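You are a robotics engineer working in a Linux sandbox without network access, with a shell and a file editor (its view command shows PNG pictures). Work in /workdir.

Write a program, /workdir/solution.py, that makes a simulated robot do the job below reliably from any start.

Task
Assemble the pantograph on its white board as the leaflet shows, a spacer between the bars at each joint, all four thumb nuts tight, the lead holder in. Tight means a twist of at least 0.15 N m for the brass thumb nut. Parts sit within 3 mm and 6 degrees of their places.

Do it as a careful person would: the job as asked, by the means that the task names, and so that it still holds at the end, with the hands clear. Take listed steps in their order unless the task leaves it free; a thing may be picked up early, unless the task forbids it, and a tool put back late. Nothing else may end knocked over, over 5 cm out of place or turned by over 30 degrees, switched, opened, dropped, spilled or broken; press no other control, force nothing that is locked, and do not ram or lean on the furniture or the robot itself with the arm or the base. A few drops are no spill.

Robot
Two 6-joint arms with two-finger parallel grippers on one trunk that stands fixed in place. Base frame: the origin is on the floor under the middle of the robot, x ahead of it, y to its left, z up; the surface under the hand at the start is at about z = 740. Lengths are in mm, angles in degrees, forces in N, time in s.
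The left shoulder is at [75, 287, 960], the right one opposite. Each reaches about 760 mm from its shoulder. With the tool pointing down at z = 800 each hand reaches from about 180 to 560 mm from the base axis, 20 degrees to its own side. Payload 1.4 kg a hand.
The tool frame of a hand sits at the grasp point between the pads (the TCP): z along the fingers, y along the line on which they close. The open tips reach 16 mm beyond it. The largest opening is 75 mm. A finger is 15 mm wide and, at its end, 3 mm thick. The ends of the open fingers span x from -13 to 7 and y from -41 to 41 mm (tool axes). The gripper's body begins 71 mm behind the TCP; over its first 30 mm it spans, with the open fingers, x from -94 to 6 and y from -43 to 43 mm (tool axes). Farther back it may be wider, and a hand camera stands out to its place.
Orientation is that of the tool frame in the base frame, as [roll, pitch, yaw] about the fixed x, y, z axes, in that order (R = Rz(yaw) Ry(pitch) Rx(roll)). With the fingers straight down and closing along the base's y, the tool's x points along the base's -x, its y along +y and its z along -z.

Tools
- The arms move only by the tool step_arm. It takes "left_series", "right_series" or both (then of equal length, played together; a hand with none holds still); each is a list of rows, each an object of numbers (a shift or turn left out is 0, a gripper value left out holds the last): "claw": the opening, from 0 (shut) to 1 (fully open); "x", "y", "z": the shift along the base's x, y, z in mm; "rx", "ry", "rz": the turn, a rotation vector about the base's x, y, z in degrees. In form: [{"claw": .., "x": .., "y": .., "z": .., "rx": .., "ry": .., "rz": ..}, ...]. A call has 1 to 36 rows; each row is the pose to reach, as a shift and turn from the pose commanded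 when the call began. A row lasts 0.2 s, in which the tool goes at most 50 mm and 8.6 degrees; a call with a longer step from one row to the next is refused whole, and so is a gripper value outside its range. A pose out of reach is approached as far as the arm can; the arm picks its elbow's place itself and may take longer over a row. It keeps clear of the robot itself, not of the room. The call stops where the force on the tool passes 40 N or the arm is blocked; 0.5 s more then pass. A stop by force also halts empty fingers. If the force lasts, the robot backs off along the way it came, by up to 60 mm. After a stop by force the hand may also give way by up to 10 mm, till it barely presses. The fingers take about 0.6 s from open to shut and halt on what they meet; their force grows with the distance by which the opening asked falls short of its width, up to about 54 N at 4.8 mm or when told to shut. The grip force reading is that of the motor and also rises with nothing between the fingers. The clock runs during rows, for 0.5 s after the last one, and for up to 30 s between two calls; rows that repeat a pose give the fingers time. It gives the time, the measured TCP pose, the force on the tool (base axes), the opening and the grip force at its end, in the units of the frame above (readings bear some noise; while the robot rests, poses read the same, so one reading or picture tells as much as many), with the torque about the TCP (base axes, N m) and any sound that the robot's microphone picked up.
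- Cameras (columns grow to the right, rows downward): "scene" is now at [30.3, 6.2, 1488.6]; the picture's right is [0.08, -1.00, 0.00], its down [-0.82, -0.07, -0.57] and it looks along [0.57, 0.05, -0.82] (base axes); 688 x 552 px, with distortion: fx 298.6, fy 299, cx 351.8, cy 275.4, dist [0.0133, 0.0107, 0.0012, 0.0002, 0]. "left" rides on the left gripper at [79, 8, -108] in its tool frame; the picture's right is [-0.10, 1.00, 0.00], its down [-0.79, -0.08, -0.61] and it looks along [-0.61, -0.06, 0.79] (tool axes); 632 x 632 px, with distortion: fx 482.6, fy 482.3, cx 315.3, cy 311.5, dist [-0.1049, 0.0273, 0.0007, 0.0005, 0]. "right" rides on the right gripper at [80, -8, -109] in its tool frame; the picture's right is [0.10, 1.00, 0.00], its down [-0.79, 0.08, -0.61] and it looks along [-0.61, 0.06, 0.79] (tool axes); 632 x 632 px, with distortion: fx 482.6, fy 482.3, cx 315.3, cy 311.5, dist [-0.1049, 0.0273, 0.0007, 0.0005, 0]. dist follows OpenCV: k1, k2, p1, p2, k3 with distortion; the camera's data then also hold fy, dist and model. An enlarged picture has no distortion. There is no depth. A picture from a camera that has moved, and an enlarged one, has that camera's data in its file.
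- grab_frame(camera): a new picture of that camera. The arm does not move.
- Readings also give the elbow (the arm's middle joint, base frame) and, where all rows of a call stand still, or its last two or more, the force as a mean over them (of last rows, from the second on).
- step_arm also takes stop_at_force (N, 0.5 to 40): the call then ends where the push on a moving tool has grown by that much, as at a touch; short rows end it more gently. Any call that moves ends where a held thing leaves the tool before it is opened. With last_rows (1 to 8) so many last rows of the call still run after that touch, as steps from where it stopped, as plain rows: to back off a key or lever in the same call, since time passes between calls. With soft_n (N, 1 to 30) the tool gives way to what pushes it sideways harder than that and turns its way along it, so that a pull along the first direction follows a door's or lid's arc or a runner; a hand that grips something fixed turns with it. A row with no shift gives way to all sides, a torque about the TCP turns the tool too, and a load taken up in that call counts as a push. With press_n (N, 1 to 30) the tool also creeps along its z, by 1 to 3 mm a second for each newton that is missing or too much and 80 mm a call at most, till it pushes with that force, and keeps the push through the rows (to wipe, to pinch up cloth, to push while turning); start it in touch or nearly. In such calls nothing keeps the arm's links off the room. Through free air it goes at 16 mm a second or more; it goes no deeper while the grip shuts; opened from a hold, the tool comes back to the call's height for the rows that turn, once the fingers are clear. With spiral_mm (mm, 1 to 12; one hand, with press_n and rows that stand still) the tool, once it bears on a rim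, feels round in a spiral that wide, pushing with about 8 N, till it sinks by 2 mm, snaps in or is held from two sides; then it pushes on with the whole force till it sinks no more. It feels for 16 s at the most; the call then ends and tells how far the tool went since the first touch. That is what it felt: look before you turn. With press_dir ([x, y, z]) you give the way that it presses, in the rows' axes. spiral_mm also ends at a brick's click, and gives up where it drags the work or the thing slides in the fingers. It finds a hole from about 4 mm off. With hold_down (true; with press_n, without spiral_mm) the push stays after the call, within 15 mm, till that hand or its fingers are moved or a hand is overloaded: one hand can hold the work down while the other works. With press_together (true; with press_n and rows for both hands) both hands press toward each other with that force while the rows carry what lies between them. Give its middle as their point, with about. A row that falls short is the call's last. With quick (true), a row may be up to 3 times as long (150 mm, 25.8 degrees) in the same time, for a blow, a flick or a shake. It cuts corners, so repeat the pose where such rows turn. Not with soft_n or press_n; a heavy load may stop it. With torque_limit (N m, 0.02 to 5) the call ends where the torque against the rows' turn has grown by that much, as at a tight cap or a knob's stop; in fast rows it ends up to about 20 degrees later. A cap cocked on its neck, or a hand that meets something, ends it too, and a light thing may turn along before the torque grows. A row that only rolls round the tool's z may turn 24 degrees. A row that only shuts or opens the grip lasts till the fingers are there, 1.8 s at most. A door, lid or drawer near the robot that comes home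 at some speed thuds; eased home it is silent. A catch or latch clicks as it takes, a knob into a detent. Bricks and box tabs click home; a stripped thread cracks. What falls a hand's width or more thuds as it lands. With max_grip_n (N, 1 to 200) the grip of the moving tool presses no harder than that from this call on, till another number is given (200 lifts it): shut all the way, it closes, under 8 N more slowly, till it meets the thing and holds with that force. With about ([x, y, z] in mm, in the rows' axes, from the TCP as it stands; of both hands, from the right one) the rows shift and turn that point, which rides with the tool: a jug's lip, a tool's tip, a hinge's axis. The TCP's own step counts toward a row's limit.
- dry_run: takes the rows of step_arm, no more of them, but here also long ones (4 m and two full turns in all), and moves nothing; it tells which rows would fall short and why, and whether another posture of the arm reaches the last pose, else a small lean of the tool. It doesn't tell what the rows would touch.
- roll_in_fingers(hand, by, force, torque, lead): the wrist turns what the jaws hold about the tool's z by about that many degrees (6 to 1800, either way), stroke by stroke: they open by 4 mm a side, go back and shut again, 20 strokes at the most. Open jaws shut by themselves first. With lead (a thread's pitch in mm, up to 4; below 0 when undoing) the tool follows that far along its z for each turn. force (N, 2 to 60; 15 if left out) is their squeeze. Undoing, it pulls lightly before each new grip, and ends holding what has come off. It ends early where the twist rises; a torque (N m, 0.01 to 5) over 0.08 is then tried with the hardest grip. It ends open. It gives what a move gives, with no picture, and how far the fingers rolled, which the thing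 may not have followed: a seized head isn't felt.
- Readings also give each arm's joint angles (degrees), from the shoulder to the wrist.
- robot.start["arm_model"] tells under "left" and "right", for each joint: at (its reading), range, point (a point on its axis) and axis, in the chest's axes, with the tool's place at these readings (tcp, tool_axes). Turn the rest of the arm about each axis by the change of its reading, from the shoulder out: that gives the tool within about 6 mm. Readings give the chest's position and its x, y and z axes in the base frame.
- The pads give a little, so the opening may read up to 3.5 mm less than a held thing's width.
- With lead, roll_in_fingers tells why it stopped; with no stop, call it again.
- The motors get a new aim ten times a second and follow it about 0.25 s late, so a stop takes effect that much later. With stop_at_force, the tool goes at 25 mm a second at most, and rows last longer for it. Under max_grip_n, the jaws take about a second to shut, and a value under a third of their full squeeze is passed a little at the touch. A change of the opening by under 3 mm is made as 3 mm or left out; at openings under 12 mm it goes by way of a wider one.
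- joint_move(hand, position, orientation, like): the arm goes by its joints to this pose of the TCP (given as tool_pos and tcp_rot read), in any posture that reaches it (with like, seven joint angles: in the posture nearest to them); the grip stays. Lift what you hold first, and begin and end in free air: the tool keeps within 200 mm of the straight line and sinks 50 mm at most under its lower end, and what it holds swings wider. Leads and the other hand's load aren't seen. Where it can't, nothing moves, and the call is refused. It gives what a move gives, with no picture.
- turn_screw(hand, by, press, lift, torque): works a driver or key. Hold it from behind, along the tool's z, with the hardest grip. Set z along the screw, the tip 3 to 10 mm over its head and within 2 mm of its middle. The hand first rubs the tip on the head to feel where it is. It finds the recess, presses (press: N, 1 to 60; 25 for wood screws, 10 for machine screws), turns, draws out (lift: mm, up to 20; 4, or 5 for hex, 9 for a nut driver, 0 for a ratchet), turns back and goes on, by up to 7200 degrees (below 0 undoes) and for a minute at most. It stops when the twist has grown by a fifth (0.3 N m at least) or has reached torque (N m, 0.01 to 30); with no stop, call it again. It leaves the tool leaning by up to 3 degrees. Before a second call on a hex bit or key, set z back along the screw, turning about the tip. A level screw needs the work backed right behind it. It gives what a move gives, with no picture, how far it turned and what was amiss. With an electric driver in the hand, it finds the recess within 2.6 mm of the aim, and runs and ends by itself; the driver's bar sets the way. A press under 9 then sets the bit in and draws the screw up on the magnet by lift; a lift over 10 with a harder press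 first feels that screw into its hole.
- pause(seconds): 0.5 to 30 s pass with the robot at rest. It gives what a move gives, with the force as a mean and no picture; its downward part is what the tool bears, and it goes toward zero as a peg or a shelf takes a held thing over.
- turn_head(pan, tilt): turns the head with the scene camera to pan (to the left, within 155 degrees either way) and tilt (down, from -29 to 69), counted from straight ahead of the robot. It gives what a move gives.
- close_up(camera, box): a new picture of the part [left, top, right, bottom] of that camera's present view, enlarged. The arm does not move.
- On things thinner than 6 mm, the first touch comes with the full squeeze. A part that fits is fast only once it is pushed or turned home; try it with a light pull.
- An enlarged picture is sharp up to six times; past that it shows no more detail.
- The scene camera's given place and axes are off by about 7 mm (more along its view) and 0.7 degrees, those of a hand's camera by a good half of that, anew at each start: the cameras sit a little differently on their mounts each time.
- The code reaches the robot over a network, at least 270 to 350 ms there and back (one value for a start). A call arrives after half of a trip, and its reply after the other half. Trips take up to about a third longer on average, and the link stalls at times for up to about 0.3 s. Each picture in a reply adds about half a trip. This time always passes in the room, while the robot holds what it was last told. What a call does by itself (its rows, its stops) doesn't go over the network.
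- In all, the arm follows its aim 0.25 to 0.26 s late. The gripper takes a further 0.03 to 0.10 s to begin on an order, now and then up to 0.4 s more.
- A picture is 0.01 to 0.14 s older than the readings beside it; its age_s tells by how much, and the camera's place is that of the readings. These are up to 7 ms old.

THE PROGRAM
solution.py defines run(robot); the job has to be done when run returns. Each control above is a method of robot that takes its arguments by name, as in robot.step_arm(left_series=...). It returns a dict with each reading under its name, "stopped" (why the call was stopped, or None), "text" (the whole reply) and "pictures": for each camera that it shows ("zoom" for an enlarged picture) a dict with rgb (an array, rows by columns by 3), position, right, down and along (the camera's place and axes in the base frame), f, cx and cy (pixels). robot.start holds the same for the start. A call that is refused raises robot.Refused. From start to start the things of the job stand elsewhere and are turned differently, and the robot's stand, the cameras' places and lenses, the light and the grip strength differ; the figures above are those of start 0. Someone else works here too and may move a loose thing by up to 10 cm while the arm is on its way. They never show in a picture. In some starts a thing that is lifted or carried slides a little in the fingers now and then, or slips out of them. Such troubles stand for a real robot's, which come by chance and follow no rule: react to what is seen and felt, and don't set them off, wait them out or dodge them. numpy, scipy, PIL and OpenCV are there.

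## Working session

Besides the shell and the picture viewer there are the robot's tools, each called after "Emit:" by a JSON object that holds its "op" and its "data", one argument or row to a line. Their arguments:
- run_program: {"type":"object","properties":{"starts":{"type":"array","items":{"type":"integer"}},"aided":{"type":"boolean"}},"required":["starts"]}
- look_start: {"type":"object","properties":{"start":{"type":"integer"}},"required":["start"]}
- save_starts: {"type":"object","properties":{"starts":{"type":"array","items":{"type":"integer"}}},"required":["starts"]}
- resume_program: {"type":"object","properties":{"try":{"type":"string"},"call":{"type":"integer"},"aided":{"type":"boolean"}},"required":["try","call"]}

Start 0 reads:
time_s: 0.0
left_tool_pos: [254.2, 102.0, 1014.5]
left_tcp_rot: [-179.9, 0.2, 179.9]
left_wrist_force: [0.3, 0.4, -0.2]
left_ft_torque: [-0.05, 0.03, 0.02]
left_finger_gap: 74.9
left_grip_force: 0.1
left_joint angles: [39.8, 8.5, 0.0, 87.6, 83.7, 90.1, 39.7]
left_elbow: [105.0, 262.1, 1220.9]
right_tool_pos: [340.8, -196.6, 969.9]
right_tcp_rot: [179.9, -0.4, -179.8]
right_wrist_force: [-0.7, 0.3, 0.4]
right_ft_torque: [0.0, -0.01, -0.01]
right_finger_gap: 74.9
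right_grip_force: 0.1
right_joint angles: [17.6, 15.4, 0.0, 89.4, 75.5, 89.8, 17.4]
right_elbow: [146.2, -273.0, 1215.1]
chest position: [0.1, 0.2, 959.9]
chest axes: [[1.0, 0.0, 0.0], [0.0, 1.0, 0.0], [0.0, 0.0, 1.0]]
head pan, tilt: [4.7, 55.3]
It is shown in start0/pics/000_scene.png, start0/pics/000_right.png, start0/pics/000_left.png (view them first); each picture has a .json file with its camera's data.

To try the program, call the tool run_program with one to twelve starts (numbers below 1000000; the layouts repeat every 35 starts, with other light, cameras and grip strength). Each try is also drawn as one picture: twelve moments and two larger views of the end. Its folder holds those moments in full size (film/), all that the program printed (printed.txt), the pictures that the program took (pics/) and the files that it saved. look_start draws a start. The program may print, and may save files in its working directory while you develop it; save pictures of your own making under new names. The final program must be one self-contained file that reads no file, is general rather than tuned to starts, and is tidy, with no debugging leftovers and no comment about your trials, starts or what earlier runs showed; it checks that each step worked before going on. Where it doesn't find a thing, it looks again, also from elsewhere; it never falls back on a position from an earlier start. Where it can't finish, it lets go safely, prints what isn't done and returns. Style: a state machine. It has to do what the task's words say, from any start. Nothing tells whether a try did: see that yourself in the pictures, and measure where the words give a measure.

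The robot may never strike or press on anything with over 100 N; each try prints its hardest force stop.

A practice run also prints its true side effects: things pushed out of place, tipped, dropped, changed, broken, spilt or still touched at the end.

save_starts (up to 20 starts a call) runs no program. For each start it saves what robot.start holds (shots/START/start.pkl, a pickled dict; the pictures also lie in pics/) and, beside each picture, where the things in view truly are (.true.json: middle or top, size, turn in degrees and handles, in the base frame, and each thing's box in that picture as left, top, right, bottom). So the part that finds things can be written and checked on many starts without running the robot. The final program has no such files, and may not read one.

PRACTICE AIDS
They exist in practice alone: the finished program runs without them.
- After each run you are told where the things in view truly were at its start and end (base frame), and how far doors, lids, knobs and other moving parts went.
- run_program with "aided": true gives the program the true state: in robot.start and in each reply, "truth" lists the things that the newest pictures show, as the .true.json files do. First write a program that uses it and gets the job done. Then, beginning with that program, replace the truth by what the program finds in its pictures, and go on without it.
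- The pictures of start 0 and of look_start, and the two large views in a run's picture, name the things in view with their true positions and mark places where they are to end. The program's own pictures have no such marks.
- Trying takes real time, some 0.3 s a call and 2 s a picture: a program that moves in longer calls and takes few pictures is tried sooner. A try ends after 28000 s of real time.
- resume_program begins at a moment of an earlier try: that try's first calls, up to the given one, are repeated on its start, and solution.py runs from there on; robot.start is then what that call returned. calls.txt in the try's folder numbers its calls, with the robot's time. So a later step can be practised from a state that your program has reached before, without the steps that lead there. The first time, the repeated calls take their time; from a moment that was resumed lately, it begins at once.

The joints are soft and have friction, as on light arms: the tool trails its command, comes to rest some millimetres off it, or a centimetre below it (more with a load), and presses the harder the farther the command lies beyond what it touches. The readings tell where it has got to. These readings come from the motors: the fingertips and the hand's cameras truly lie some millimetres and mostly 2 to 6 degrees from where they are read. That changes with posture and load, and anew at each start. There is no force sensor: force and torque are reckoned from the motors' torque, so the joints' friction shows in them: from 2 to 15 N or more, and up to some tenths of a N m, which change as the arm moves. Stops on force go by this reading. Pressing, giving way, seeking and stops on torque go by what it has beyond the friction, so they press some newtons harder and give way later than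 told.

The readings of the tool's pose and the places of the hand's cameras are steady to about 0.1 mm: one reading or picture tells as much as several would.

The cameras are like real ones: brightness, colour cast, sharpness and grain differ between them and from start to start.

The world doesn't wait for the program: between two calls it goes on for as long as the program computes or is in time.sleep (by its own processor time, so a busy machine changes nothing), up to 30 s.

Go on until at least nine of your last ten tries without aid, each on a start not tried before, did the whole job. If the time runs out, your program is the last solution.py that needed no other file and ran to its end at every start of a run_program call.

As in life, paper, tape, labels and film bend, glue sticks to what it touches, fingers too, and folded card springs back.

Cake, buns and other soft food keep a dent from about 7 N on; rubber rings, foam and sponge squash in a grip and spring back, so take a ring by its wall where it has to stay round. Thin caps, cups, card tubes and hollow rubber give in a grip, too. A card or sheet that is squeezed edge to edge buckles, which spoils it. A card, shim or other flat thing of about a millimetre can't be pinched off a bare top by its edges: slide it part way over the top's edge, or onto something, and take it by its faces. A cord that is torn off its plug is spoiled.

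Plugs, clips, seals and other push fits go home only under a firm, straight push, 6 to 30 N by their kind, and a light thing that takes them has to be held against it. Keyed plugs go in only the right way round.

```bash
cd /workdir; ls -laR . | head -50; nproc; free -g; python3 -c "import cv2, scipy, numpy; print(cv2.__version__, scipy.__version__, numpy.__version__)"
```

```text
.:
total 16
drwxr-xr-x  4 agent agent 4096 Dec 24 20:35 .
drwxr-xr-x 22 root  root  4096 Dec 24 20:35 ..
drwxr-xr-x  2 agent agent 4096 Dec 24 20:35 pics
drwxr-xr-x  3 agent agent 4096 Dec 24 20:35 start0

./pics:
total 8
drwxr-xr-x 2 agent agent 4096 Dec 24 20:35 .
drwxr-xr-x 4 agent agent 4096 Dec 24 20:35 ..

./start0:
total 12
drwxr-xr-x 3 agent agent 4096 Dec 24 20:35 .
drwxr-xr-x 4 agent agent 4096 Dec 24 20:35 ..
drwxr-xr-x 2 agent agent 4096 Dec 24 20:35 pics

./start0/pics:
total 1384
drwxr-xr-x 2 agent agent   4096 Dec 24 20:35 .
drwxr-xr-x 3 agent agent   4096 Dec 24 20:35 ..
-rw-r--r-- 1 agent agent    275 Jan  1  1970 000_left.json
-rw-r--r-- 1 agent agent 510998 Jan  1  1970 000_left.png
-rw-r--r-- 1 agent agent    275 Jan  1  1970 000_right.json
-rw-r--r-- 1 agent agent 417084 Jan  1  1970 000_right.png
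-rw-r--r-- 1 agent agent    269 Jan  1  1970 000_scene.json
-rw-r--r-- 1 agent agent 463074 Jan  1  1970 000_scene.png
2
               total        used        free      shared  buff/cache   available
Mem:               3           0           3           0           0           3
Swap:              0           0           0
4.12.0 1.16.1 2.3.5
```

View /workdir/start0/pics/000_scene.png

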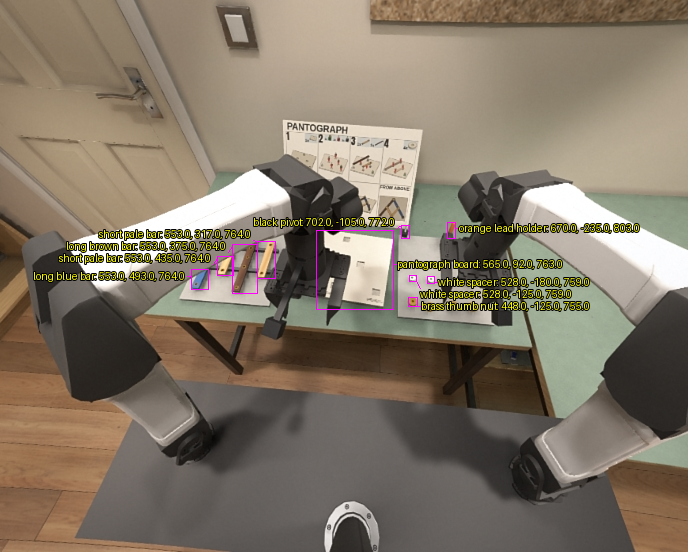

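View /workdir/start0/pics/000_right.png

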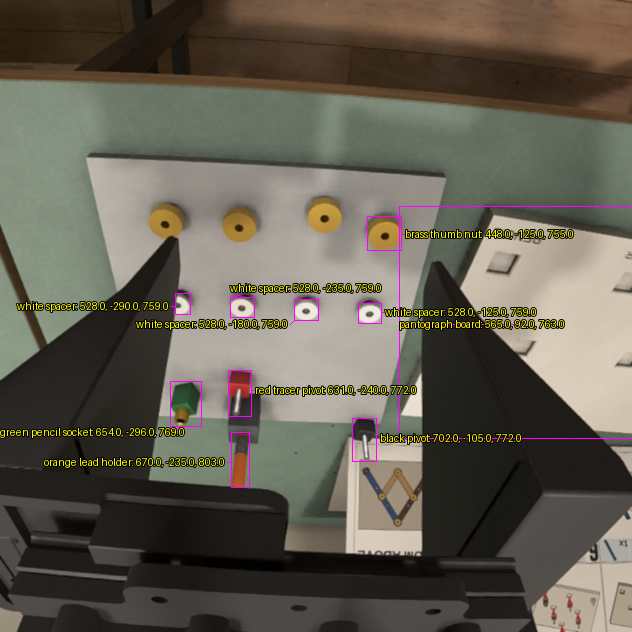

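View /workdir/start0/pics/000_left.png

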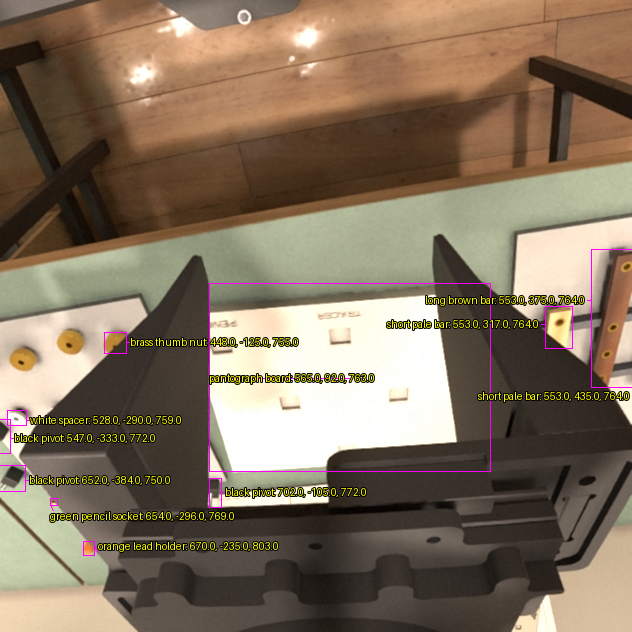

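Emit:
{"op": "save_starts", "data": {
  "starts": [0,1,2,3,4,5,6,7,8,9,10,11,12,13,14,15,16,17,18,19]
}}

```text
shots/0: start.pkl, pics/000_scene.true.json, pics/000_right.true.json, pics/000_left.true.json
shots/1: start.pkl, pics/000_scene.true.json, pics/000_right.true.json, pics/000_left.true.json
shots/2: start.pkl, pics/000_scene.true.json, pics/000_right.true.json, pics/000_left.true.json
shots/3: start.pkl, pics/000_scene.true.json, pics/000_right.true.json, pics/000_left.true.json
shots/4: start.pkl, pics/000_scene.true.json, pics/000_right.true.json, pics/000_left.true.json
shots/5: start.pkl, pics/000_scene.true.json, pics/000_right.true.json, pics/000_left.true.json
shots/6: start.pkl, pics/000_scene.true.json, pics/000_right.true.json, pics/000_left.true.json
shots/7: start.pkl, pics/000_scene.true.json, pics/000_right.true.json, pics/000_left.true.json
shots/8: start.pkl, pics/000_scene.true.json, pics/000_right.true.json, pics/000_left.true.json
shots/9: start.pkl, pics/000_scene.true.json, pics/000_right.true.json, pics/000_left.true.json
shots/10: start.pkl, pics/000_scene.true.json, pics/000_right.true.json, pics/000_left.true.json
shots/11: start.pkl, pics/000_scene.true.json, pics/000_right.true.json, pics/000_left.true.json
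shots/12: start.pkl, pics/000_scene.true.json, pics/000_right.true.json, pics/000_left.true.json
shots/13: start.pkl, pics/000_scene.true.json, pics/000_right.true.json, pics/000_left.true.json
shots/14: start.pkl, pics/000_scene.true.json, pics/000_right.true.json, pics/000_left.true.json
shots/15: start.pkl, pics/000_scene.true.json, pics/000_right.true.json, pics/000_left.true.json
shots/16: start.pkl, pics/000_scene.true.json, pics/000_right.true.json, pics/000_left.true.json
shots/17: start.pkl, pics/000_scene.true.json, pics/000_right.true.json, pics/000_left.true.json
shots/18: start.pkl, pics/000_scene.true.json, pics/000_right.true.json, pics/000_left.true.json
shots/19: start.pkl, pics/000_scene.true.json, pics/000_right.true.json, pics/000_left.true.json
```

```bash
cd /workdir; cat start0/pics/*.json; ls -R shots | head -40
```

```text
{"position": [174.5, 109.7, 1123.1], "right": [0.0973, 0.9952, 0.0005], "down": [0.7851, -0.0771, 0.6144], "along": [0.6116, -0.0594, -0.7889], "f": 482.6, "cx": 315.3, "cy": 311.5, "fy": 482.3, "dist": [-0.1049, 0.0273, 0.0007, 0.0005, 0], "model": "radial", "age_s": 0.036}{"position": [262.4, -205.4, 1079.5], "right": [-0.1022, 0.9948, 0.0041], "down": [0.7907, 0.0787, 0.6071], "along": [0.6036, 0.0653, -0.7946], "f": 482.6, "cx": 315.3, "cy": 311.5, "fy": 482.3, "dist": [-0.1049, 0.0273, 0.0007, 0.0005, 0], "model": "radial", "age_s": 0.039}{"position": [30.3, 6.2, 1488.6], "right": [0.0813, -0.9967, 0.0], "down": [-0.819, -0.0668, -0.5699], "along": [0.5681, 0.0463, -0.8217], "f": 298.6, "cx": 351.8, "cy": 275.4, "fy": 299.0, "dist": [0.0133, 0.0107, 0.0012, 0.0002, 0], "model": "radial", "age_s": 0.055}shots:
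0
1
10
11
12
13
14
15
16
17
18
19
2
3
4
5
6
7
8
9

shots/0:
pics
start.pkl

shots/0/pics:
000_left.json
000_left.png
000_left.true.json
000_right.json
000_right.png
000_right.true.json
000_scene.json
000_scene.png
000_scene.true.json

shots/1:
pics
start.pkl
```

Emit:
{"op": "save_starts", "data": {
  "starts": [20,21,22,23,24,25,26,27,28,29,30,31,32,33,34]
}}

```text
shots/20: start.pkl, pics/000_scene.true.json, pics/000_right.true.json, pics/000_left.true.json
shots/21: start.pkl, pics/000_scene.true.json, pics/000_right.true.json, pics/000_left.true.json
shots/22: start.pkl, pics/000_scene.true.json, pics/000_right.true.json, pics/000_left.true.json
shots/23: start.pkl, pics/000_scene.true.json, pics/000_right.true.json, pics/000_left.true.json
shots/24: start.pkl, pics/000_scene.true.json, pics/000_right.true.json, pics/000_left.true.json
shots/25: start.pkl, pics/000_scene.true.json, pics/000_right.true.json, pics/000_left.true.json
shots/26: start.pkl, pics/000_scene.true.json, pics/000_right.true.json, pics/000_left.true.json
shots/27: start.pkl, pics/000_scene.true.json, pics/000_right.true.json, pics/000_left.true.json
shots/28: start.pkl, pics/000_scene.true.json, pics/000_right.true.json, pics/000_left.true.json
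shots/29: start.pkl, pics/000_scene.true.json, pics/000_right.true.json, pics/000_left.true.json
shots/30: start.pkl, pics/000_scene.true.json, pics/000_right.true.json, pics/000_left.true.json
shots/31: start.pkl, pics/000_scene.true.json, pics/000_right.true.json, pics/000_left.true.json
shots/32: start.pkl, pics/000_scene.true.json, pics/000_right.true.json, pics/000_left.true.json
shots/33: start.pkl, pics/000_scene.true.json, pics/000_right.true.json, pics/000_left.true.json
shots/34: start.pkl, pics/000_scene.true.json, pics/000_right.true.json, pics/000_left.true.json
```

```bash
cd /workdir; cat shots/0/pics/000_scene.true.json; echo; cat shots/0/pics/000_right.true.json; echo; python3 -c "
import pickle
s=pickle.load(open('shots/0/start.pkl','rb'))
for k,v in s.items():
    if k=='pictures':
        for c,p in v.items(): print(c,{a:(b if a!='rgb' else b.shape) for a,b in p.items()})
    else: print(k,repr(v))
"
```

```text
{"time_s": 0.0, "things": [{"name": "pantograph board", "centre": [565.0, 92.0, 763.0], "size": [296.0, 250.0, 46.0], "yaw": -95.0, "tilt": 0, "foot_top_z": [740.0, 786.0], "box": [316, 230, 393, 309]}, {"name": "long brown bar", "centre": [553.0, 375.0, 764.0], "size": [243.0, 22.0, 6.0], "yaw": 0.0, "tilt": 0, "foot_top_z": [761.0, 767.0], "box": [232, 244, 257, 293]}, {"name": "short pale bar", "centre": [553.0, 435.0, 764.0], "size": [135.0, 22.0, 6.0], "yaw": 0.0, "tilt": 0, "foot_top_z": [761.0, 767.0], "box": [217, 256, 233, 275]}, {"name": "long blue bar", "centre": [553.0, 493.0, 764.0], "size": [243.0, 22.0, 6.0], "yaw": 0.0, "tilt": 0, "foot_top_z": [761.0, 767.0], "box": [191, 269, 208, 289]}, {"name": "short pale bar", "centre": [553.0, 317.0, 764.0], "size": [135.0, 22.0, 6.0], "yaw": 0.0, "tilt": 0, "foot_top_z": [761.0, 767.0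], "box": [257, 241, 275, 278]}, {"name": "black pivot", "centre": [652.0, -384.0, 750.0], "size": [20.0, 20.0, 47.0], "yaw": 115.0, "tilt": 90, "foot_top_z": [740.0, 760.0]}, {"name": "white spacer", "centre": [528.0, -125.0, 759.0], "size": [20.0, 20.0, 4.0], "yaw": -90.0, "tilt": 0, "foot_top_z": [757.0, 761.0], "box": [409, 275, 416, 281]}, {"name": "black pivot", "centre": [547.0, -333.0, 772.0], "size": [20.0, 20.0, 47.0], "yaw": 102.0, "tilt": 0, "foot_top_z": [749.0, 796.0]}, {"name": "white spacer", "centre": [528.0, -180.0, 759.0], "size": [20.0, 20.0, 4.0], "yaw": -90.0, "tilt": 0, "foot_top_z": [757.0, 761.0], "box": [427, 276, 434, 283]}, {"name": "black pivot", "centre": [702.0, -105.0, 772.0], "size": [20.0, 20.0, 47.0], "yaw": -12.0, "tilt": 0, "foot_top_z": [749.0, 796.0], "box": [401, 225, 409, 238]}, {"name": "white spacer", "centre": [528.0, -235.0, 759.0], "size": [20.0, 20.0, 4.0], "yaw": -90.0, "tilt": 0, "foot_top_z": [757.0, 761.0]}, {"name": "red tracer pivot", "centre": [631.0, -240.0, 772.0], "size": [20.0, 20.0, 47.0], "yaw": -93.0, "tilt": 0, "foot_top_z": [749.0, 796.0]}, {"name": "white spacer", "centre": [528.0, -290.0, 759.0], "size": [20.0, 20.0, 4.0], "yaw": -90.0, "tilt": 0, "foot_top_z": [757.0, 761.0]}, {"name": "green pencil socket", "centre": [654.0, -296.0, 769.0], "size": [20.0, 20.0, 41.0], "yaw": -69.0, "tilt": 0, "foot_top_z": [749.0, 790.0]}, {"name": "orange lead holder", "centre": [670.0, -235.0, 803.0], "size": [12.0, 12.0, 100.0], "yaw": -90.0, "tilt": 1, "foot_top_z": [753.0, 853.0], "box": [447, 222, 455, 238]}, {"name": "brass thumb nut", "centre": [448.0, -125.0, 755.0], "size": [25.0, 25.0, 13.0], "yaw": -90.0, "tilt": 0, "foot_top_z": [749.0, 762.0], "box": [408, 297, 417, 306]}]}
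{"time_s": 0.0, "things": [{"name": "pantograph board", "centre": [565.0, 92.0, 763.0], "size": [296.0, 250.0, 46.0], "yaw": -95.0, "tilt": 0, "foot_top_z": [740.0, 786.0], "box": [399, 206, 647, 438]}, {"name": "long brown bar", "centre": [553.0, 375.0, 764.0], "size": [243.0, 22.0, 6.0], "yaw": 0.0, "tilt": 0, "foot_top_z": [761.0, 767.0]}, {"name": "short pale bar", "centre": [553.0, 435.0, 764.0], "size": [135.0, 22.0, 6.0], "yaw": 0.0, "tilt": 0, "foot_top_z": [761.0, 767.0]}, {"name": "long blue bar", "centre": [553.0, 493.0, 764.0], "size": [243.0, 22.0, 6.0], "yaw": 0.0, "tilt": 0, "foot_top_z": [761.0, 767.0]}, {"name": "short pale bar", "centre": [553.0, 317.0, 764.0], "size": [135.0, 22.0, 6.0], "yaw": 0.0, "tilt": 0, "foot_top_z": [761.0, 767.0]}, {"name": "black pivot", "centre": [652.0, -384.0, 750.0], "size": [20.0, 20.0, 47.0], "yaw": 115.0, "tilt": 90, "foot_top_z": [740.0, 760.0]}, {"name": "white spacer", "centre": [528.0, -125.0, 759.0], "size": [20.0, 20.0, 4.0], "yaw": -90.0, "tilt": 0, "foot_top_z": [757.0, 761.0], "box": [358, 303, 381, 323]}, {"name": "black pivot", "centre": [547.0, -333.0, 772.0], "size": [20.0, 20.0, 47.0], "yaw": 102.0, "tilt": 0, "foot_top_z": [749.0, 796.0]}, {"name": "white spacer", "centre": [528.0, -180.0, 759.0], "size": [20.0, 20.0, 4.0], "yaw": -90.0, "tilt": 0, "foot_top_z": [757.0, 761.0], "box": [294, 299, 318, 320]}, {"name": "black pivot", "centre": [702.0, -105.0, 772.0], "size": [20.0, 20.0, 47.0], "yaw": -12.0, "tilt": 0, "foot_top_z": [749.0, 796.0], "box": [352, 418, 376, 461]}, {"name": "white spacer", "centre": [528.0, -235.0, 759.0], "size": [20.0, 20.0, 4.0], "yaw": -90.0, "tilt": 0, "foot_top_z": [757.0, 761.0], "box": [230, 297, 254, 317]}, {"name": "red tracer pivot", "centre": [631.0, -240.0, 772.0],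 "size": [20.0, 20.0, 47.0], "yaw": -93.0, "tilt": 0, "foot_top_z": [749.0, 796.0], "box": [228, 370, 251, 416]}, {"name": "white spacer", "centre": [528.0, -290.0, 759.0], "size": [20.0, 20.0, 4.0], "yaw": -90.0, "tilt": 0, "foot_top_z": [757.0, 761.0], "box": [175, 293, 190, 314]}, {"name": "green pencil socket", "centre": [654.0, -296.0, 769.0], "size": [20.0, 20.0, 41.0], "yaw": -69.0, "tilt": 0, "foot_top_z": [749.0, 790.0], "box": [170, 381, 201, 426]}, {"name": "orange lead holder", "centre": [670.0, -235.0, 803.0], "size": [12.0, 12.0, 100.0], "yaw": -90.0, "tilt": 1, "foot_top_z": [753.0, 853.0], "box": [231, 432, 249, 487]}, {"name": "brass thumb nut", "centre": [448.0, -125.0, 755.0], "size": [25.0, 25.0, 13.0], "yaw": -90.0, "tilt": 0, "foot_top_z": [749.0, 762.0], "box": [367, 216, 401, 250]}]}
stopped None
text 'time_s: 0.0\nleft_tool_pos: [254.2, 102.0, 1014.5]\nleft_tcp_rot: [-179.9, 0.2, 179.9]\nleft_wrist_force: [0.3, 0.4, -0.2]\nleft_ft_torque: [-0.05, 0.03, 0.02]\nleft_finger_gap: 74.9\nleft_grip_force: 0.1\nleft_joint angles: [39.8, 8.5, 0.0, 87.6, 83.7, 90.1, 39.7]\nleft_elbow: [105.0, 262.1, 1220.9]\nright_tool_pos: [340.8, -196.6, 969.9]\nright_tcp_rot: [179.9, -0.4, -179.8]\nright_wrist_force: [-0.7, 0.3, 0.4]\nright_ft_torque: [0.0, -0.01, -0.01]\nright_finger_gap: 74.9\nright_grip_force: 0.1\nright_joint angles: [17.6, 15.4, 0.0, 89.4, 75.5, 89.8, 17.4]\nright_elbow: [146.2, -273.0, 1215.1]\nchest position: [0.1, 0.2, 959.9]\nchest axes: [[1.0, 0.0, 0.0], [0.0, 1.0, 0.0], [0.0, 0.0, 1.0]]\nhead pan, tilt: [4.7, 55.3]'
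time_s 0.0
left_tool_pos [254.2, 102.0, 1014.5]
left_tcp_rot [-179.9, 0.2, 179.9]
left_wrist_force [0.3, 0.4, -0.2]
left_ft_torque [-0.05, 0.03, 0.02]
left_finger_gap 74.9
left_grip_force 0.1
left_joint angles [39.8, 8.5, 0.0, 87.6, 83.7, 90.1, 39.7]
left_elbow [105.0, 262.1, 1220.9]
right_tool_pos [340.8, -196.6, 969.9]
right_tcp_rot [179.9, -0.4, -179.8]
right_wrist_force [-0.7, 0.3, 0.4]
right_ft_torque [0.0, -0.01, -0.01]
right_finger_gap 74.9
right_grip_force 0.1
right_joint angles [17.6, 15.4, 0.0, 89.4, 75.5, 89.8, 17.4]
right_elbow [146.2, -273.0, 1215.1]
chest position [0.1, 0.2, 959.9]
chest axes [[1.0, 0.0, 0.0], [0.0, 1.0, 0.0], [0.0, 0.0, 1.0]]
head pan, tilt [4.7, 55.3]
scene {'position': array([  30.3,    6.2, 1488.6]), 'right': array([ 0.0813, -0.9967,  0.    ]), 'down': array([-0.819 , -0.0668, -0.5699]), 'along': array([ 0.5681,  0.0463, -0.8217]), 'f': 298.6, 'cx': 351.8, 'cy': 275.4, 'fy': 299.0, 'dist': array([0.0133, 0.0107, 0.0012, 0.0002, 0.    ]), 'model': 'radial', 'age_s': 0.055, 'rgb': (552, 688, 3)}
right {'position': array([ 262.4, -205.4, 1079.5]), 'right': array([-0.1022,  0.9948,  0.0041]), 'down': array([0.7907, 0.0787, 0.6071]), 'along': array([ 0.6036,  0.0653, -0.7946]), 'f': 482.6, 'cx': 315.3, 'cy': 311.5, 'fy': 482.3, 'dist': array([-0.1049,  0.0273,  0.0007,  0.0005,  0.    ]), 'model': 'radial', 'age_s': 0.039, 'rgb': (632, 632, 3)}
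left {'position': array([ 174.5,  109.7, 1123.1]), 'right': array([9.730e-02, 9.952e-01, 5.000e-04]), 'down': array([ 0.7851, -0.0771,  0.6144]), 'along': array([ 0.6116, -0.0594, -0.7889]), 'f': 482.6, 'cx': 315.3, 'cy': 311.5, 'fy': 482.3, 'dist': array([-0.1049,  0.0273,  0.0007,  0.0005,  0.    ]), 'model': 'radial', 'age_s': 0.036, 'rgb': (632, 632, 3)}
arm_model {'left': {'at': [39.75, 8.49, 0.0, 87.59, 83.74, 90.06, 39.7], 'range': [[-148.0, 173.0], [-88.0, 118.0], [0.0, 0.0], [2.0, 175.0], [-88.0, 88.0], [2.0, 178.0], [-118.0, 118.0]], 'point': [[60.0, 300.0, -40.9], [75.4, 287.2, 0.0], [75.4, 287.2, 0.0], [105.3, 262.3, 261.1], [297.5, 102.4, 294.8], [328.1, 77.0, 220.9], [297.8, 102.2, 185.5]], 'axis': [[0.0, 0.0, -1.0], [0.6395, 0.7688, 0.0], [0.0, 0.0, 0.0], [0.6395, 0.7688, 0.0], [0.6395, 0.7688, 0.0], [0.7688, -0.6395, 0.0032], [-0.0031, 0.0012, 1.0]], 'slides': [False, False, False, False, False, False, False], 'tcp': [254.2, 102.1, 54.4], 'tool_axes': [[-1.0, 0.0009, -0.0031], [0.0009, 1.0, -0.0012], [0.0031, -0.0012, -1.0]]}, 'right': {'at': [17.58, 15.38, 0.0, 89.44, 75.5, 89.79, 17.38], 'range': [[-148.0, 173.0], [-88.0, 118.0], [0.0, 0.0], [2.0, 175.0], [-88.0, 88.0], [2.0, 178.0], [-118.0, 118.0]], 'point': [[60.0, -300.0, -40.9], [79.1, -293.9, 0.0], [79.1, -293.9, 0.0], [145.8, -272.8, 254.5], [386.2, -196.6, 249.9], [423.5, -184.9, 175.7], [385.6, -196.7, 140.6]], 'axis': [[0.0, 0.0, 1.0], [-0.302, 0.9533, 0.0], [0.0, 0.0, 0.0], [-0.302, 0.9533, 0.0], [-0.302, 0.9533, 0.0], [-0.9533, -0.302, 0.0057], [-0.0065, 0.0018, -1.0]], 'slides': [False, False, False, False, False, False, False], 'tcp': [340.8, -196.6, 9.9], 'tool_axes': [[-1.0, -0.0034, 0.0065], [-0.0033, 1.0, 0.0018], [-0.0065, 0.0018, -1.0]]}}
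```

```bash
cd /workdir; cat > /tmp/summ.py <<'E'
import json,glob,pickle
for s in range(35):
    things={}
    for c in ['scene','left','right']:
        for t in json.load(open(f'shots/{s}/pics/000_{c}.true.json'))['things']:
            things[(t['name'],tuple(t['centre']))]=t
    st=pickle.load(open(f'shots/{s}/start.pkl','rb'))
    print('==',s,st['left_tool_pos'],st['right_tool_pos'],st['head pan, tilt'])
    print('   ','; '.join(f"{t['name'].replace('pantograph ','').replace(' bar','').replace('white ','').replace('brass thumb ','').replace(' pencil socket','').replace(' tracer pivot','').replace(' pivot','').replace('orange ','')} {int(t['centre'][0])},{int(t['centre'][1])},{int(t['centre'][2])} y{int(t['yaw'])}"+(f" T{t['tilt']}" if t['tilt']>2 else '') for t in sorted(things.values(),key=lambda t:t['name'])))
E
python3 /tmp/summ.py
```

```text
== 0 [254.2, 102.0, 1014.5] [340.8, -196.6, 969.9] [4.7, 55.3]
    black 652,-384,750 y115 T90; black 547,-333,772 y102; black 702,-105,772 y-12; nut 448,-125,755 y-90; green 654,-296,769 y-69; long blue 553,493,764 y0; long brown 553,375,764 y0; lead holder 670,-235,803 y-90; board 565,92,763 y-95; red 631,-240,772 y-93; short pale 553,435,764 y0; short pale 553,317,764 y0; spacer 528,-125,759 y-90; spacer 528,-180,759 y-90; spacer 528,-235,759 y-90; spacer 528,-290,759 y-90
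== 1 [317.5, 106.1, 969.3] [304.9, -136.3, 969.6] [8.7, 62.5]
    black 262,-110,772 y94; black 430,-141,772 y130; black 401,-47,757 y-12 T71; nut 320,-126,755 y21; green 517,-276,769 y-171; long blue 403,493,764 y0; long brown 403,375,764 y0; lead holder 524,-228,803 y-90; board 431,106,763 y-92; red 321,-324,772 y143; short pale 403,435,764 y0; short pale 403,317,764 y0; spacer 381,-119,759 y-90; spacer 381,-174,759 y-90; spacer 381,-229,759 y-90; spacer 381,-284,759 y-90
== 2 [285.1, 174.7, 1000.4] [269.8, -452.9, 969.1] [2.8, 65.2]
    black 627,-75,772 y-82; black 439,-123,772 y92; black 359,-158,772 y-78; nut 398,-75,755 y-90; green 401,-287,769 y-162; long blue 503,543,764 y0; long brown 503,425,764 y0; lead holder 621,-185,803 y-90; board 485,139,763 y-88; red 605,-260,772 y-69; short pale 503,485,764 y0; short pale 503,367,764 y0; spacer 478,-75,759 y-90; spacer 478,-130,759 y-90; spacer 478,-185,759 y-90; spacer 478,-240,759 y-90
== 3 [306.7, 131.6, 969.5] [271.8, -451.4, 968.3] [14.8, 53.0]
    black 463,-39,772 y151; black 581,-185,772 y-104; black 577,-2,756 y8 T72; nut 398,-75,755 y-90; green 442,-87,769 y-100; long blue 503,543,764 y0; long brown 503,425,764 y0; lead holder 621,-185,803 y-90; board 502,156,763 y-91; red 575,-127,772 y178; short pale 503,485,764 y0; short pale 503,367,764 y0; spacer 478,-75,759 y-90; spacer 478,-130,759 y-90; spacer 478,-185,759 y-90; spacer 478,-240,759 y-90
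== 4 [305.1, 135.6, 969.5] [255.3, -470.2, 968.2] [10.6, 57.1]
    black 699,-330,772 y-126; black 567,-310,772 y170; black 510,-54,757 y166 T71; nut 448,-125,755 y-90; green 622,-224,769 y77; long blue 553,493,764 y0; long brown 553,375,764 y0; lead holder 671,-235,803 y-90; board 569,102,763 y-89; red 681,-146,772 y-121; short pale 553,435,764 y0; short pale 553,317,764 y0; spacer 528,-125,759 y-90; spacer 528,-180,759 y-90; spacer 528,-235,759 y-90; spacer 528,-290,759 y-90
== 5 [282.6, 427.1, 967.0] [363.4, -253.5, 969.4] [6.7, 57.6]
    black 382,-107,755 y-109 T77; black 393,-380,772 y-44; black 458,-101,756 y170 T74; nut 348,-175,755 y-90; green 537,-348,769 y49; long blue 453,443,764 y0; long brown 453,325,764 y0; lead holder 570,-285,803 y-90; board 471,57,763 y-90; red 442,-376,772 y177; short pale 453,385,764 y0; short pale 453,267,764 y0; spacer 428,-175,759 y-90; spacer 428,-230,759 y-90; spacer 428,-285,759 y-90; spacer 428,-340,759 y-90
== 6 [305.3, 136.0, 1017.5] [333.1, -211.1, 960.2] [7.8, 55.7]
    black 601,-196,772 y-49; black 454,-344,772 y41; black 639,-161,750 y-116 T90; nut 348,-125,755 y-90; green 494,-237,769 y93; long blue 453,493,764 y0; long brown 453,375,764 y0; lead holder 570,-235,803 y-90; board 467,80,763 y-91; red 405,-337,772 y150; short pale 453,435,764 y0; short pale 453,317,764 y0; spacer 428,-125,759 y-90; spacer 428,-180,759 y-90; spacer 428,-235,759 y-90; spacer 428,-290,759 y-90
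== 7 [309.8, 244.6, 983.3] [286.6, -421.8, 958.4] [20.2, 63.6]
    black 426,-5,772 y167; black 501,-95,772 y-119; black 595,-63,750 y108 T90; nut 298,-25,755 y-90; green 454,-134,769 y-114; long blue 403,593,764 y0; long brown 403,475,764 y0; lead holder 521,-135,803 y-90; board 408,180,763 y-89; red 407,-223,772 y5; short pale 403,535,764 y0; short pale 403,417,764 y0; spacer 378,-25,759 y-90; spacer 378,-80,759 y-90; spacer 378,-135,759 y-90; spacer 378,-190,759 y-90
== 8 [255.3, 98.1, 1019.5] [252.0, -472.9, 990.7] [7.8, 59.9]
    black 550,-378,750 y-55 T90; black 539,-252,772 y-18; black 611,-277,772 y-46; nut 368,-126,755 y-109; green 564,-185,769 y156; long blue 453,493,764 y0; long brown 453,375,764 y0; lead holder 579,-231,803 y-89; board 459,94,763 y-93; red 482,-303,772 y125; short pale 453,435,764 y0; short pale 453,317,764 y0; spacer 436,-123,759 y-89; spacer 436,-178,759 y-89; spacer 437,-233,759 y-89; spacer 438,-288,759 y-89
== 9 [292.8, 413.2, 967.9] [220.2, -506.1, 1002.8] [5.4, 60.8]
    black 720,-226,767 y129 T28; black 612,-426,772 y-173; black 426,-148,750 y160 T90; nut 448,-225,755 y-90; green 595,-231,769 y-85; long blue 553,393,764 y0; long brown 553,275,764 y0; lead holder 670,-335,803 y-90; board 568,-5,763 y-90; red 562,-430,772 y-179; short pale 553,335,764 y0; short pale 553,217,764 y0; spacer 528,-225,759 y-90; spacer 528,-280,759 y-90; spacer 528,-335,759 y-90; spacer 528,-390,759 y-90
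== 10 [296.7, 400.6, 967.1] [301.4, -255.4, 992.2] [5.1, 68.8]
    black 258,-418,750 y86 T90; black 579,-288,772 y-165; black 544,-192,772 y56; nut 348,-225,755 y-90; green 486,-380,769 y113; long blue 453,393,764 y0; long brown 453,275,764 y0; lead holder 570,-335,803 y-90; board 430,3,763 y-88; red 549,-239,772 y-66; short pale 453,335,764 y0; short pale 453,217,764 y0; spacer 428,-225,759 y-90; spacer 428,-280,759 y-90; spacer 428,-335,759 y-90; spacer 428,-390,759 y-90
== 11 [262.4, 77.4, 1018.6] [341.1, -199.2, 969.3] [10.6, 58.7]
    black 572,-115,772 y49; black 640,-202,772 y93; black 361,-170,750 y-88 T90; nut 448,-125,755 y-90; green 487,-139,769 y-46; long blue 553,493,764 y0; long brown 553,375,764 y0; lead holder 670,-235,803 y-90; board 586,90,763 y-87; red 678,-197,772 y-25; short pale 553,435,764 y0; short pale 553,317,764 y0; spacer 528,-125,759 y-90; spacer 528,-180,759 y-90; spacer 528,-235,759 y-90; spacer 528,-290,759 y-90
== 12 [294.8, 158.1, 1021.0] [270.9, -445.9, 967.4] [12.7, 54.3]
    black 580,-31,759 y-60 T63; black 426,-217,772 y108; black 394,-332,750 y2 T90; nut 298,-75,755 y-90; green 320,-280,769 y-34; long blue 403,543,764 y0; long brown 403,425,764 y0; lead holder 521,-185,803 y-90; board 420,148,763 y-85; red 541,-216,772 y97; short pale 403,485,764 y0; short pale 403,367,764 y0; spacer 378,-75,759 y-90; spacer 378,-130,759 y-90; spacer 378,-185,759 y-90; spacer 378,-240,759 y-90
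== 13 [252.8, 472.1, 968.6] [267.1, -451.7, 968.3] [14.6, 50.8]
    black 667,-5,758 y109 T67; black 533,-276,772 y-27; black 507,-39,772 y178; nut 448,-75,755 y-90; green 588,-209,769 y146; long blue 553,543,764 y0; long brown 553,425,764 y0; lead holder 671,-185,803 y-90; board 568,145,763 y-90; red 679,-265,772 y-15; short pale 553,485,764 y0; short pale 553,367,764 y0; spacer 528,-75,759 y-90; spacer 528,-130,759 y-90; spacer 528,-185,759 y-90; spacer 528,-240,759 y-90
== 14 [348.1, 186.0, 969.3] [271.8, -451.5, 968.9] [19.5, 55.2]
    black 689,-250,750 y-123 T90; black 472,-281,772 y101; black 686,-165,750 y-65 T90; nut 398,-75,755 y-90; green 603,-140,769 y130; long blue 503,543,764 y0; long brown 503,425,764 y0; lead holder 621,-185,803 y-90; board 469,150,763 y-90; red 547,-229,772 y10; short pale 503,485,764 y0; short pale 503,367,764 y0; spacer 478,-75,759 y-90; spacer 478,-130,759 y-90; spacer 478,-185,759 y-90; spacer 478,-240,759 y-90
== 15 [295.5, 408.0, 968.6] [214.9, -508.0, 969.2] [2.1, 66.2]
    black 528,-152,756 y20 T72; black 585,-326,772 y14; black 368,-427,772 y-85; nut 398,-225,755 y-90; green 538,-385,769 y126; long blue 503,393,764 y0; long brown 503,275,764 y0; lead holder 620,-335,803 y-90; board 494,2,763 y-87; red 624,-389,772 y-72; short pale 503,335,764 y0; short pale 503,217,764 y0; spacer 478,-225,759 y-90; spacer 478,-280,759 y-90; spacer 478,-335,759 y-90; spacer 478,-390,759 y-90
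== 16 [293.0, 407.8, 968.0] [216.2, -508.5, 969.9] [-6.7, 57.5]
    black 557,-150,758 y-69 T67; black 615,-286,772 y49; black 645,-236,772 y-105; nut 398,-225,755 y-90; green 548,-355,769 y51; long blue 503,393,764 y0; long brown 503,275,764 y0; lead holder 620,-335,803 y-90; board 520,2,763 y-91; red 601,-434,772 y58; short pale 503,335,764 y0; short pale 503,217,764 y0; spacer 478,-225,759 y-90; spacer 478,-280,759 y-90; spacer 478,-335,759 y-90; spacer 478,-390,759 y-90
== 17 [330.4, 217.6, 969.4] [286.2, -423.7, 968.8] [20.4, 65.3]
    black 602,-212,772 y26; black 553,-29,772 y36; black 309,-161,772 y94; nut 348,-25,755 y-90; green 534,-149,769 y170; long blue 453,593,764 y0; long brown 453,475,764 y0; lead holder 571,-135,803 y-90; board 440,194,763 y-93; red 390,-280,750 y98 T90; short pale 453,535,764 y0; short pale 453,417,764 y0; spacer 428,-25,759 y-90; spacer 428,-80,759 y-90; spacer 428,-135,759 y-90; spacer 428,-190,759 y-90
== 18 [281.3, 429.9, 966.8] [234.8, -489.5, 1017.2] [-0.4, 60.9]
    black 553,-175,772 y-82; black 606,-366,772 y84; black 682,-164,750 y114 T90; nut 398,-175,755 y-90; green 514,-387,769 y-107; long blue 503,443,764 y0; long brown 503,325,764 y0; lead holder 620,-285,803 y-90; board 526,50,763 y-88; red 534,-219,772 y7; short pale 503,385,764 y0; short pale 503,267,764 y0; spacer 478,-175,759 y-90; spacer 478,-230,759 y-90; spacer 478,-285,759 y-90; spacer 478,-340,759 y-90
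== 19 [321.7, 89.3, 969.7] [230.1, -496.2, 969.2] [6.9, 60.0]
    black 602,-316,772 y-157; black 499,-243,772 y-7; black 620,-267,767 y-47 T26; nut 348,-175,755 y-90; green 494,-312,769 y10; long blue 453,443,764 y0; long brown 453,325,764 y0; lead holder 570,-285,803 y-90; board 438,43,763 y-90; red 583,-207,772 y-31; short pale 453,385,764 y0; short pale 453,267,764 y0; spacer 428,-175,759 y-90; spacer 428,-230,759 y-90; spacer 428,-285,759 y-90; spacer 428,-340,759 y-90
== 20 [267.8, 59.0, 969.5] [329.8, -217.3, 969.5] [7.2, 59.4]
    black 511,-102,757 y-106 T70; black 389,-190,772 y-48; black 545,-159,772 y25; nut 348,-175,755 y-90; green 476,-317,769 y150; long blue 453,443,764 y0; long brown 453,325,764 y0; lead holder 570,-285,803 y-90; board 450,52,763 y-91; red 542,-343,772 y-65; short pale 453,385,764 y0; short pale 453,267,764 y0; spacer 428,-175,759 y-90; spacer 428,-230,759 y-90; spacer 428,-285,759 y-90; spacer 428,-340,759 y-90
== 21 [254.9, 95.3, 1027.3] [342.2, -195.6, 969.5] [10.1, 55.9]
    black 648,-254,750 y8 T90; black 387,-278,772 y47; black 602,-324,772 y89; nut 348,-125,755 y-90; green 488,-329,769 y10; long blue 453,493,764 y0; long brown 453,375,764 y0; lead holder 570,-235,803 y-90; board 449,89,763 y-90; red 393,-127,772 y85; short pale 453,435,764 y0; short pale 453,317,764 y0; spacer 428,-125,759 y-90; spacer 428,-180,759 y-90; spacer 428,-235,759 y-90; spacer 428,-290,759 y-90
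== 22 [327.0, 221.5, 969.5] [284.5, -423.4, 968.1] [19.6, 54.4]
    black 462,-1,772 y100; black 474,-73,772 y137; black 560,-18,772 y-70; nut 348,-25,755 y-90; green 593,-197,769 y-102; long blue 453,593,764 y0; long brown 453,475,764 y0; lead holder 571,-135,803 y-90; board 480,201,763 y-86; red 497,-237,772 y-153; short pale 453,535,764 y0; short pale 453,417,764 y0; spacer 428,-25,759 y-90; spacer 428,-80,759 y-90; spacer 428,-135,759 y-90; spacer 428,-190,759 y-90
== 23 [293.3, 411.6, 969.3] [217.7, -506.0, 969.5] [9.9, 57.1]
    black 697,-186,772 y160; black 688,-403,772 y-35; black 489,-187,772 y-1; nut 448,-225,755 y-90; green 573,-418,769 y68; long blue 553,393,764 y0; long brown 553,275,764 y0; lead holder 670,-335,803 y-90; board 533,-5,763 y-88; red 619,-312,772 y98; short pale 553,335,764 y0; short pale 553,217,764 y0; spacer 528,-225,759 y-90; spacer 528,-280,759 y-90; spacer 528,-335,759 y-90; spacer 528,-390,759 y-90
== 24 [312.4, 120.7, 969.3] [269.9, -447.2, 990.5] [11.3, 58.0]
    black 460,-19,763 y-5; black 599,-274,772 y-177; black 577,-1,756 y10 T74; nut 398,-75,755 y-90; green 545,-173,769 y-66; long blue 503,543,764 y0; long brown 503,425,764 y0; lead holder 621,-185,803 y-90; board 491,159,763 y-91; red 554,-244,772 y65; short pale 503,485,764 y0; short pale 503,367,764 y0; spacer 478,-75,759 y-90; spacer 478,-130,759 y-90; spacer 478,-185,759 y-90; spacer 478,-240,759 y-90
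== 25 [262.7, 78.9, 1025.0] [235.3, -488.7, 1031.0] [8.5, 52.6]
    black 694,-98,750 y168 T90; black 611,-351,772 y101; black 696,-227,772 y31; nut 448,-175,755 y-90; green 672,-377,769 y-33; long blue 553,443,764 y0; long brown 553,325,764 y0; lead holder 670,-285,803 y-90; board 527,36,763 y-93; red 530,-435,750 y-98 T90; short pale 553,385,764 y0; short pale 553,267,764 y0; spacer 528,-175,759 y-90; spacer 528,-230,759 y-90; spacer 528,-285,759 y-90; spacer 528,-340,759 y-90
== 26 [309.3, 126.0, 969.6] [250.4, -474.8, 969.1] [12.2, 52.9]
    black 611,-309,772 y60; black 474,-196,772 y-175; black 543,-108,772 y147; nut 355,-127,755 y-88; green 549,-173,769 y13; long blue 453,493,764 y0; long brown 453,375,764 y0; lead holder 581,-228,803 y-88; board 446,89,763 y-91; red 453,-338,772 y-46; short pale 453,435,764 y0; short pale 453,317,764 y0; spacer 435,-124,759 y-88; spacer 437,-179,759 y-88; spacer 439,-234,759 y-88; spacer 441,-289,759 y-88
== 27 [303.2, 137.9, 1006.9] [252.5, -471.6, 969.5] [5.0, 58.5]
    black 690,-175,750 y156 T90; black 513,-211,772 y-163; black 685,-121,750 y-118 T90; nut 398,-125,755 y-90; green 508,-327,769 y158; long blue 503,493,764 y0; long brown 503,375,764 y0; lead holder 621,-235,803 y-90; board 480,96,763 y-84; red 619,-181,772 y-159; short pale 503,435,764 y0; short pale 503,317,764 y0; spacer 478,-125,759 y-90; spacer 478,-180,759 y-90; spacer 478,-235,759 y-90; spacer 478,-290,759 y-90
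== 28 [274.0, 12.2, 969.3] [320.4, -230.8, 995.8] [-5.2, 61.9]
    black 368,-475,750 y-35 T90; black 478,-327,772 y119; black 466,-216,772 y-119; nut 298,-225,755 y-90; green 525,-410,769 y-177; long blue 403,393,764 y0; long brown 403,275,764 y0; lead holder 520,-335,803 y-90; board 398,0,763 y-87; red 443,-390,772 y-23; short pale 403,335,764 y0; short pale 403,217,764 y0; spacer 378,-225,759 y-90; spacer 378,-280,759 y-90; spacer 378,-335,759 y-90; spacer 378,-390,759 y-90
== 29 [304.2, 136.9, 969.2] [267.2, -451.6, 1007.5] [12.4, 51.6]
    black 544,-50,772 y-134; black 412,-278,772 y92; black 359,-266,772 y73; nut 398,-75,755 y-90; green 602,-127,769 y-45; long blue 503,543,764 y0; long brown 503,425,764 y0; lead holder 621,-185,803 y-90; board 498,139,763 y-93; red 629,-292,772 y42; short pale 503,485,764 y0; short pale 503,367,764 y0; spacer 478,-75,759 y-90; spacer 478,-130,759 y-90; spacer 478,-185,759 y-90; spacer 478,-240,759 y-90
== 30 [317.0, 106.0, 969.4] [253.9, -471.0, 997.2] [4.2, 52.9]
    black 644,-300,772 y87; black 435,-223,772 y68; black 605,-80,772 y6; nut 387,-125,755 y-88; green 552,-333,769 y176; long blue 503,493,764 y0; long brown 503,375,764 y0; lead holder 613,-228,803 y-88; board 536,99,763 y-91; red 579,-224,772 y-172; short pale 503,435,764 y0; short pale 503,317,764 y0; spacer 467,-123,759 y-88; spacer 469,-178,759 y-88; spacer 470,-233,759 y-88; spacer 472,-288,759 y-88
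== 31 [316.1, 109.5, 969.1] [250.5, -475.4, 969.3] [7.7, 54.2]
    black 257,-288,772 y164; black 414,-168,772 y128; black 483,-102,772 y136; nut 298,-125,755 y-90; green 541,-270,769 y-135; long blue 403,493,764 y0; long brown 403,375,764 y0; lead holder 521,-235,803 y-90; board 428,90,763 y-88; red 513,-197,772 y107; short pale 403,435,764 y0; short pale 403,317,764 y0; spacer 378,-125,759 y-90; spacer 378,-180,759 y-90; spacer 378,-235,759 y-90; spacer 378,-290,759 y-90
== 32 [299.7, 397.1, 958.3] [310.8, -244.4, 990.8] [-8.5, 63.2]
    black 631,-194,760 y22 T58; black 454,-434,772 y141; black 306,-335,772 y5; nut 348,-225,755 y-90; green 540,-279,769 y165; long blue 453,393,764 y0; long brown 453,275,764 y0; lead holder 570,-335,803 y-90; board 419,-15,763 y-89; red 555,-367,772 y90; short pale 453,335,764 y0; short pale 453,217,764 y0; spacer 428,-225,759 y-90; spacer 428,-280,759 y-90; spacer 428,-335,759 y-90; spacer 428,-390,759 y-90
== 33 [299.8, 146.0, 1018.3] [271.5, -451.9, 968.3] [18.3, 53.2]
    black 468,-1,758 y110 T69; black 569,-252,772 y-135; black 567,-66,772 y117; nut 384,-84,755 y-19; green 597,-115,769 y-147; long blue 503,543,764 y0; long brown 503,425,764 y0; lead holder 621,-185,803 y-90; board 514,152,763 y-88; red 440,-152,772 y-160; short pale 503,485,764 y0; short pale 503,367,764 y0; spacer 478,-75,759 y-90; spacer 478,-130,759 y-90; spacer 478,-185,759 y-90; spacer 478,-240,759 y-90
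== 34 [294.8, 408.9, 968.6] [306.7, -248.7, 994.3] [3.2, 58.3]
    black 539,-190,772 y19; black 640,-252,772 y63; black 507,-490,750 y8 T90; nut 398,-225,755 y-90; nut 398,-280,755 y-90; nut 398,-335,755 y-90; long blue 503,393,764 y0; long brown 503,275,764 y0; lead holder 620,-335,803 y-90; board 532,-5,763 y-87; short pale 503,335,764 y0; short pale 503,217,764 y0; spacer 478,-225,759 y-90; spacer 478,-280,759 y-90; spacer 478,-335,759 y-90; spacer 478,-390,759 y-90
```

```bash
cd /workdir; python3 -c "
from PIL import Image
ims=[Image.open(f'shots/{s}/pics/000_scene.png').crop((120,80,600,380)) for s in range(12)]
W=Image.new('RGB',(480*3,300*4))
for i,m in enumerate(ims): W.paste(m,(480*(i%3),300*(i//3)))
W.save('/tmp/m.png')"
```

```text
(no output)
```

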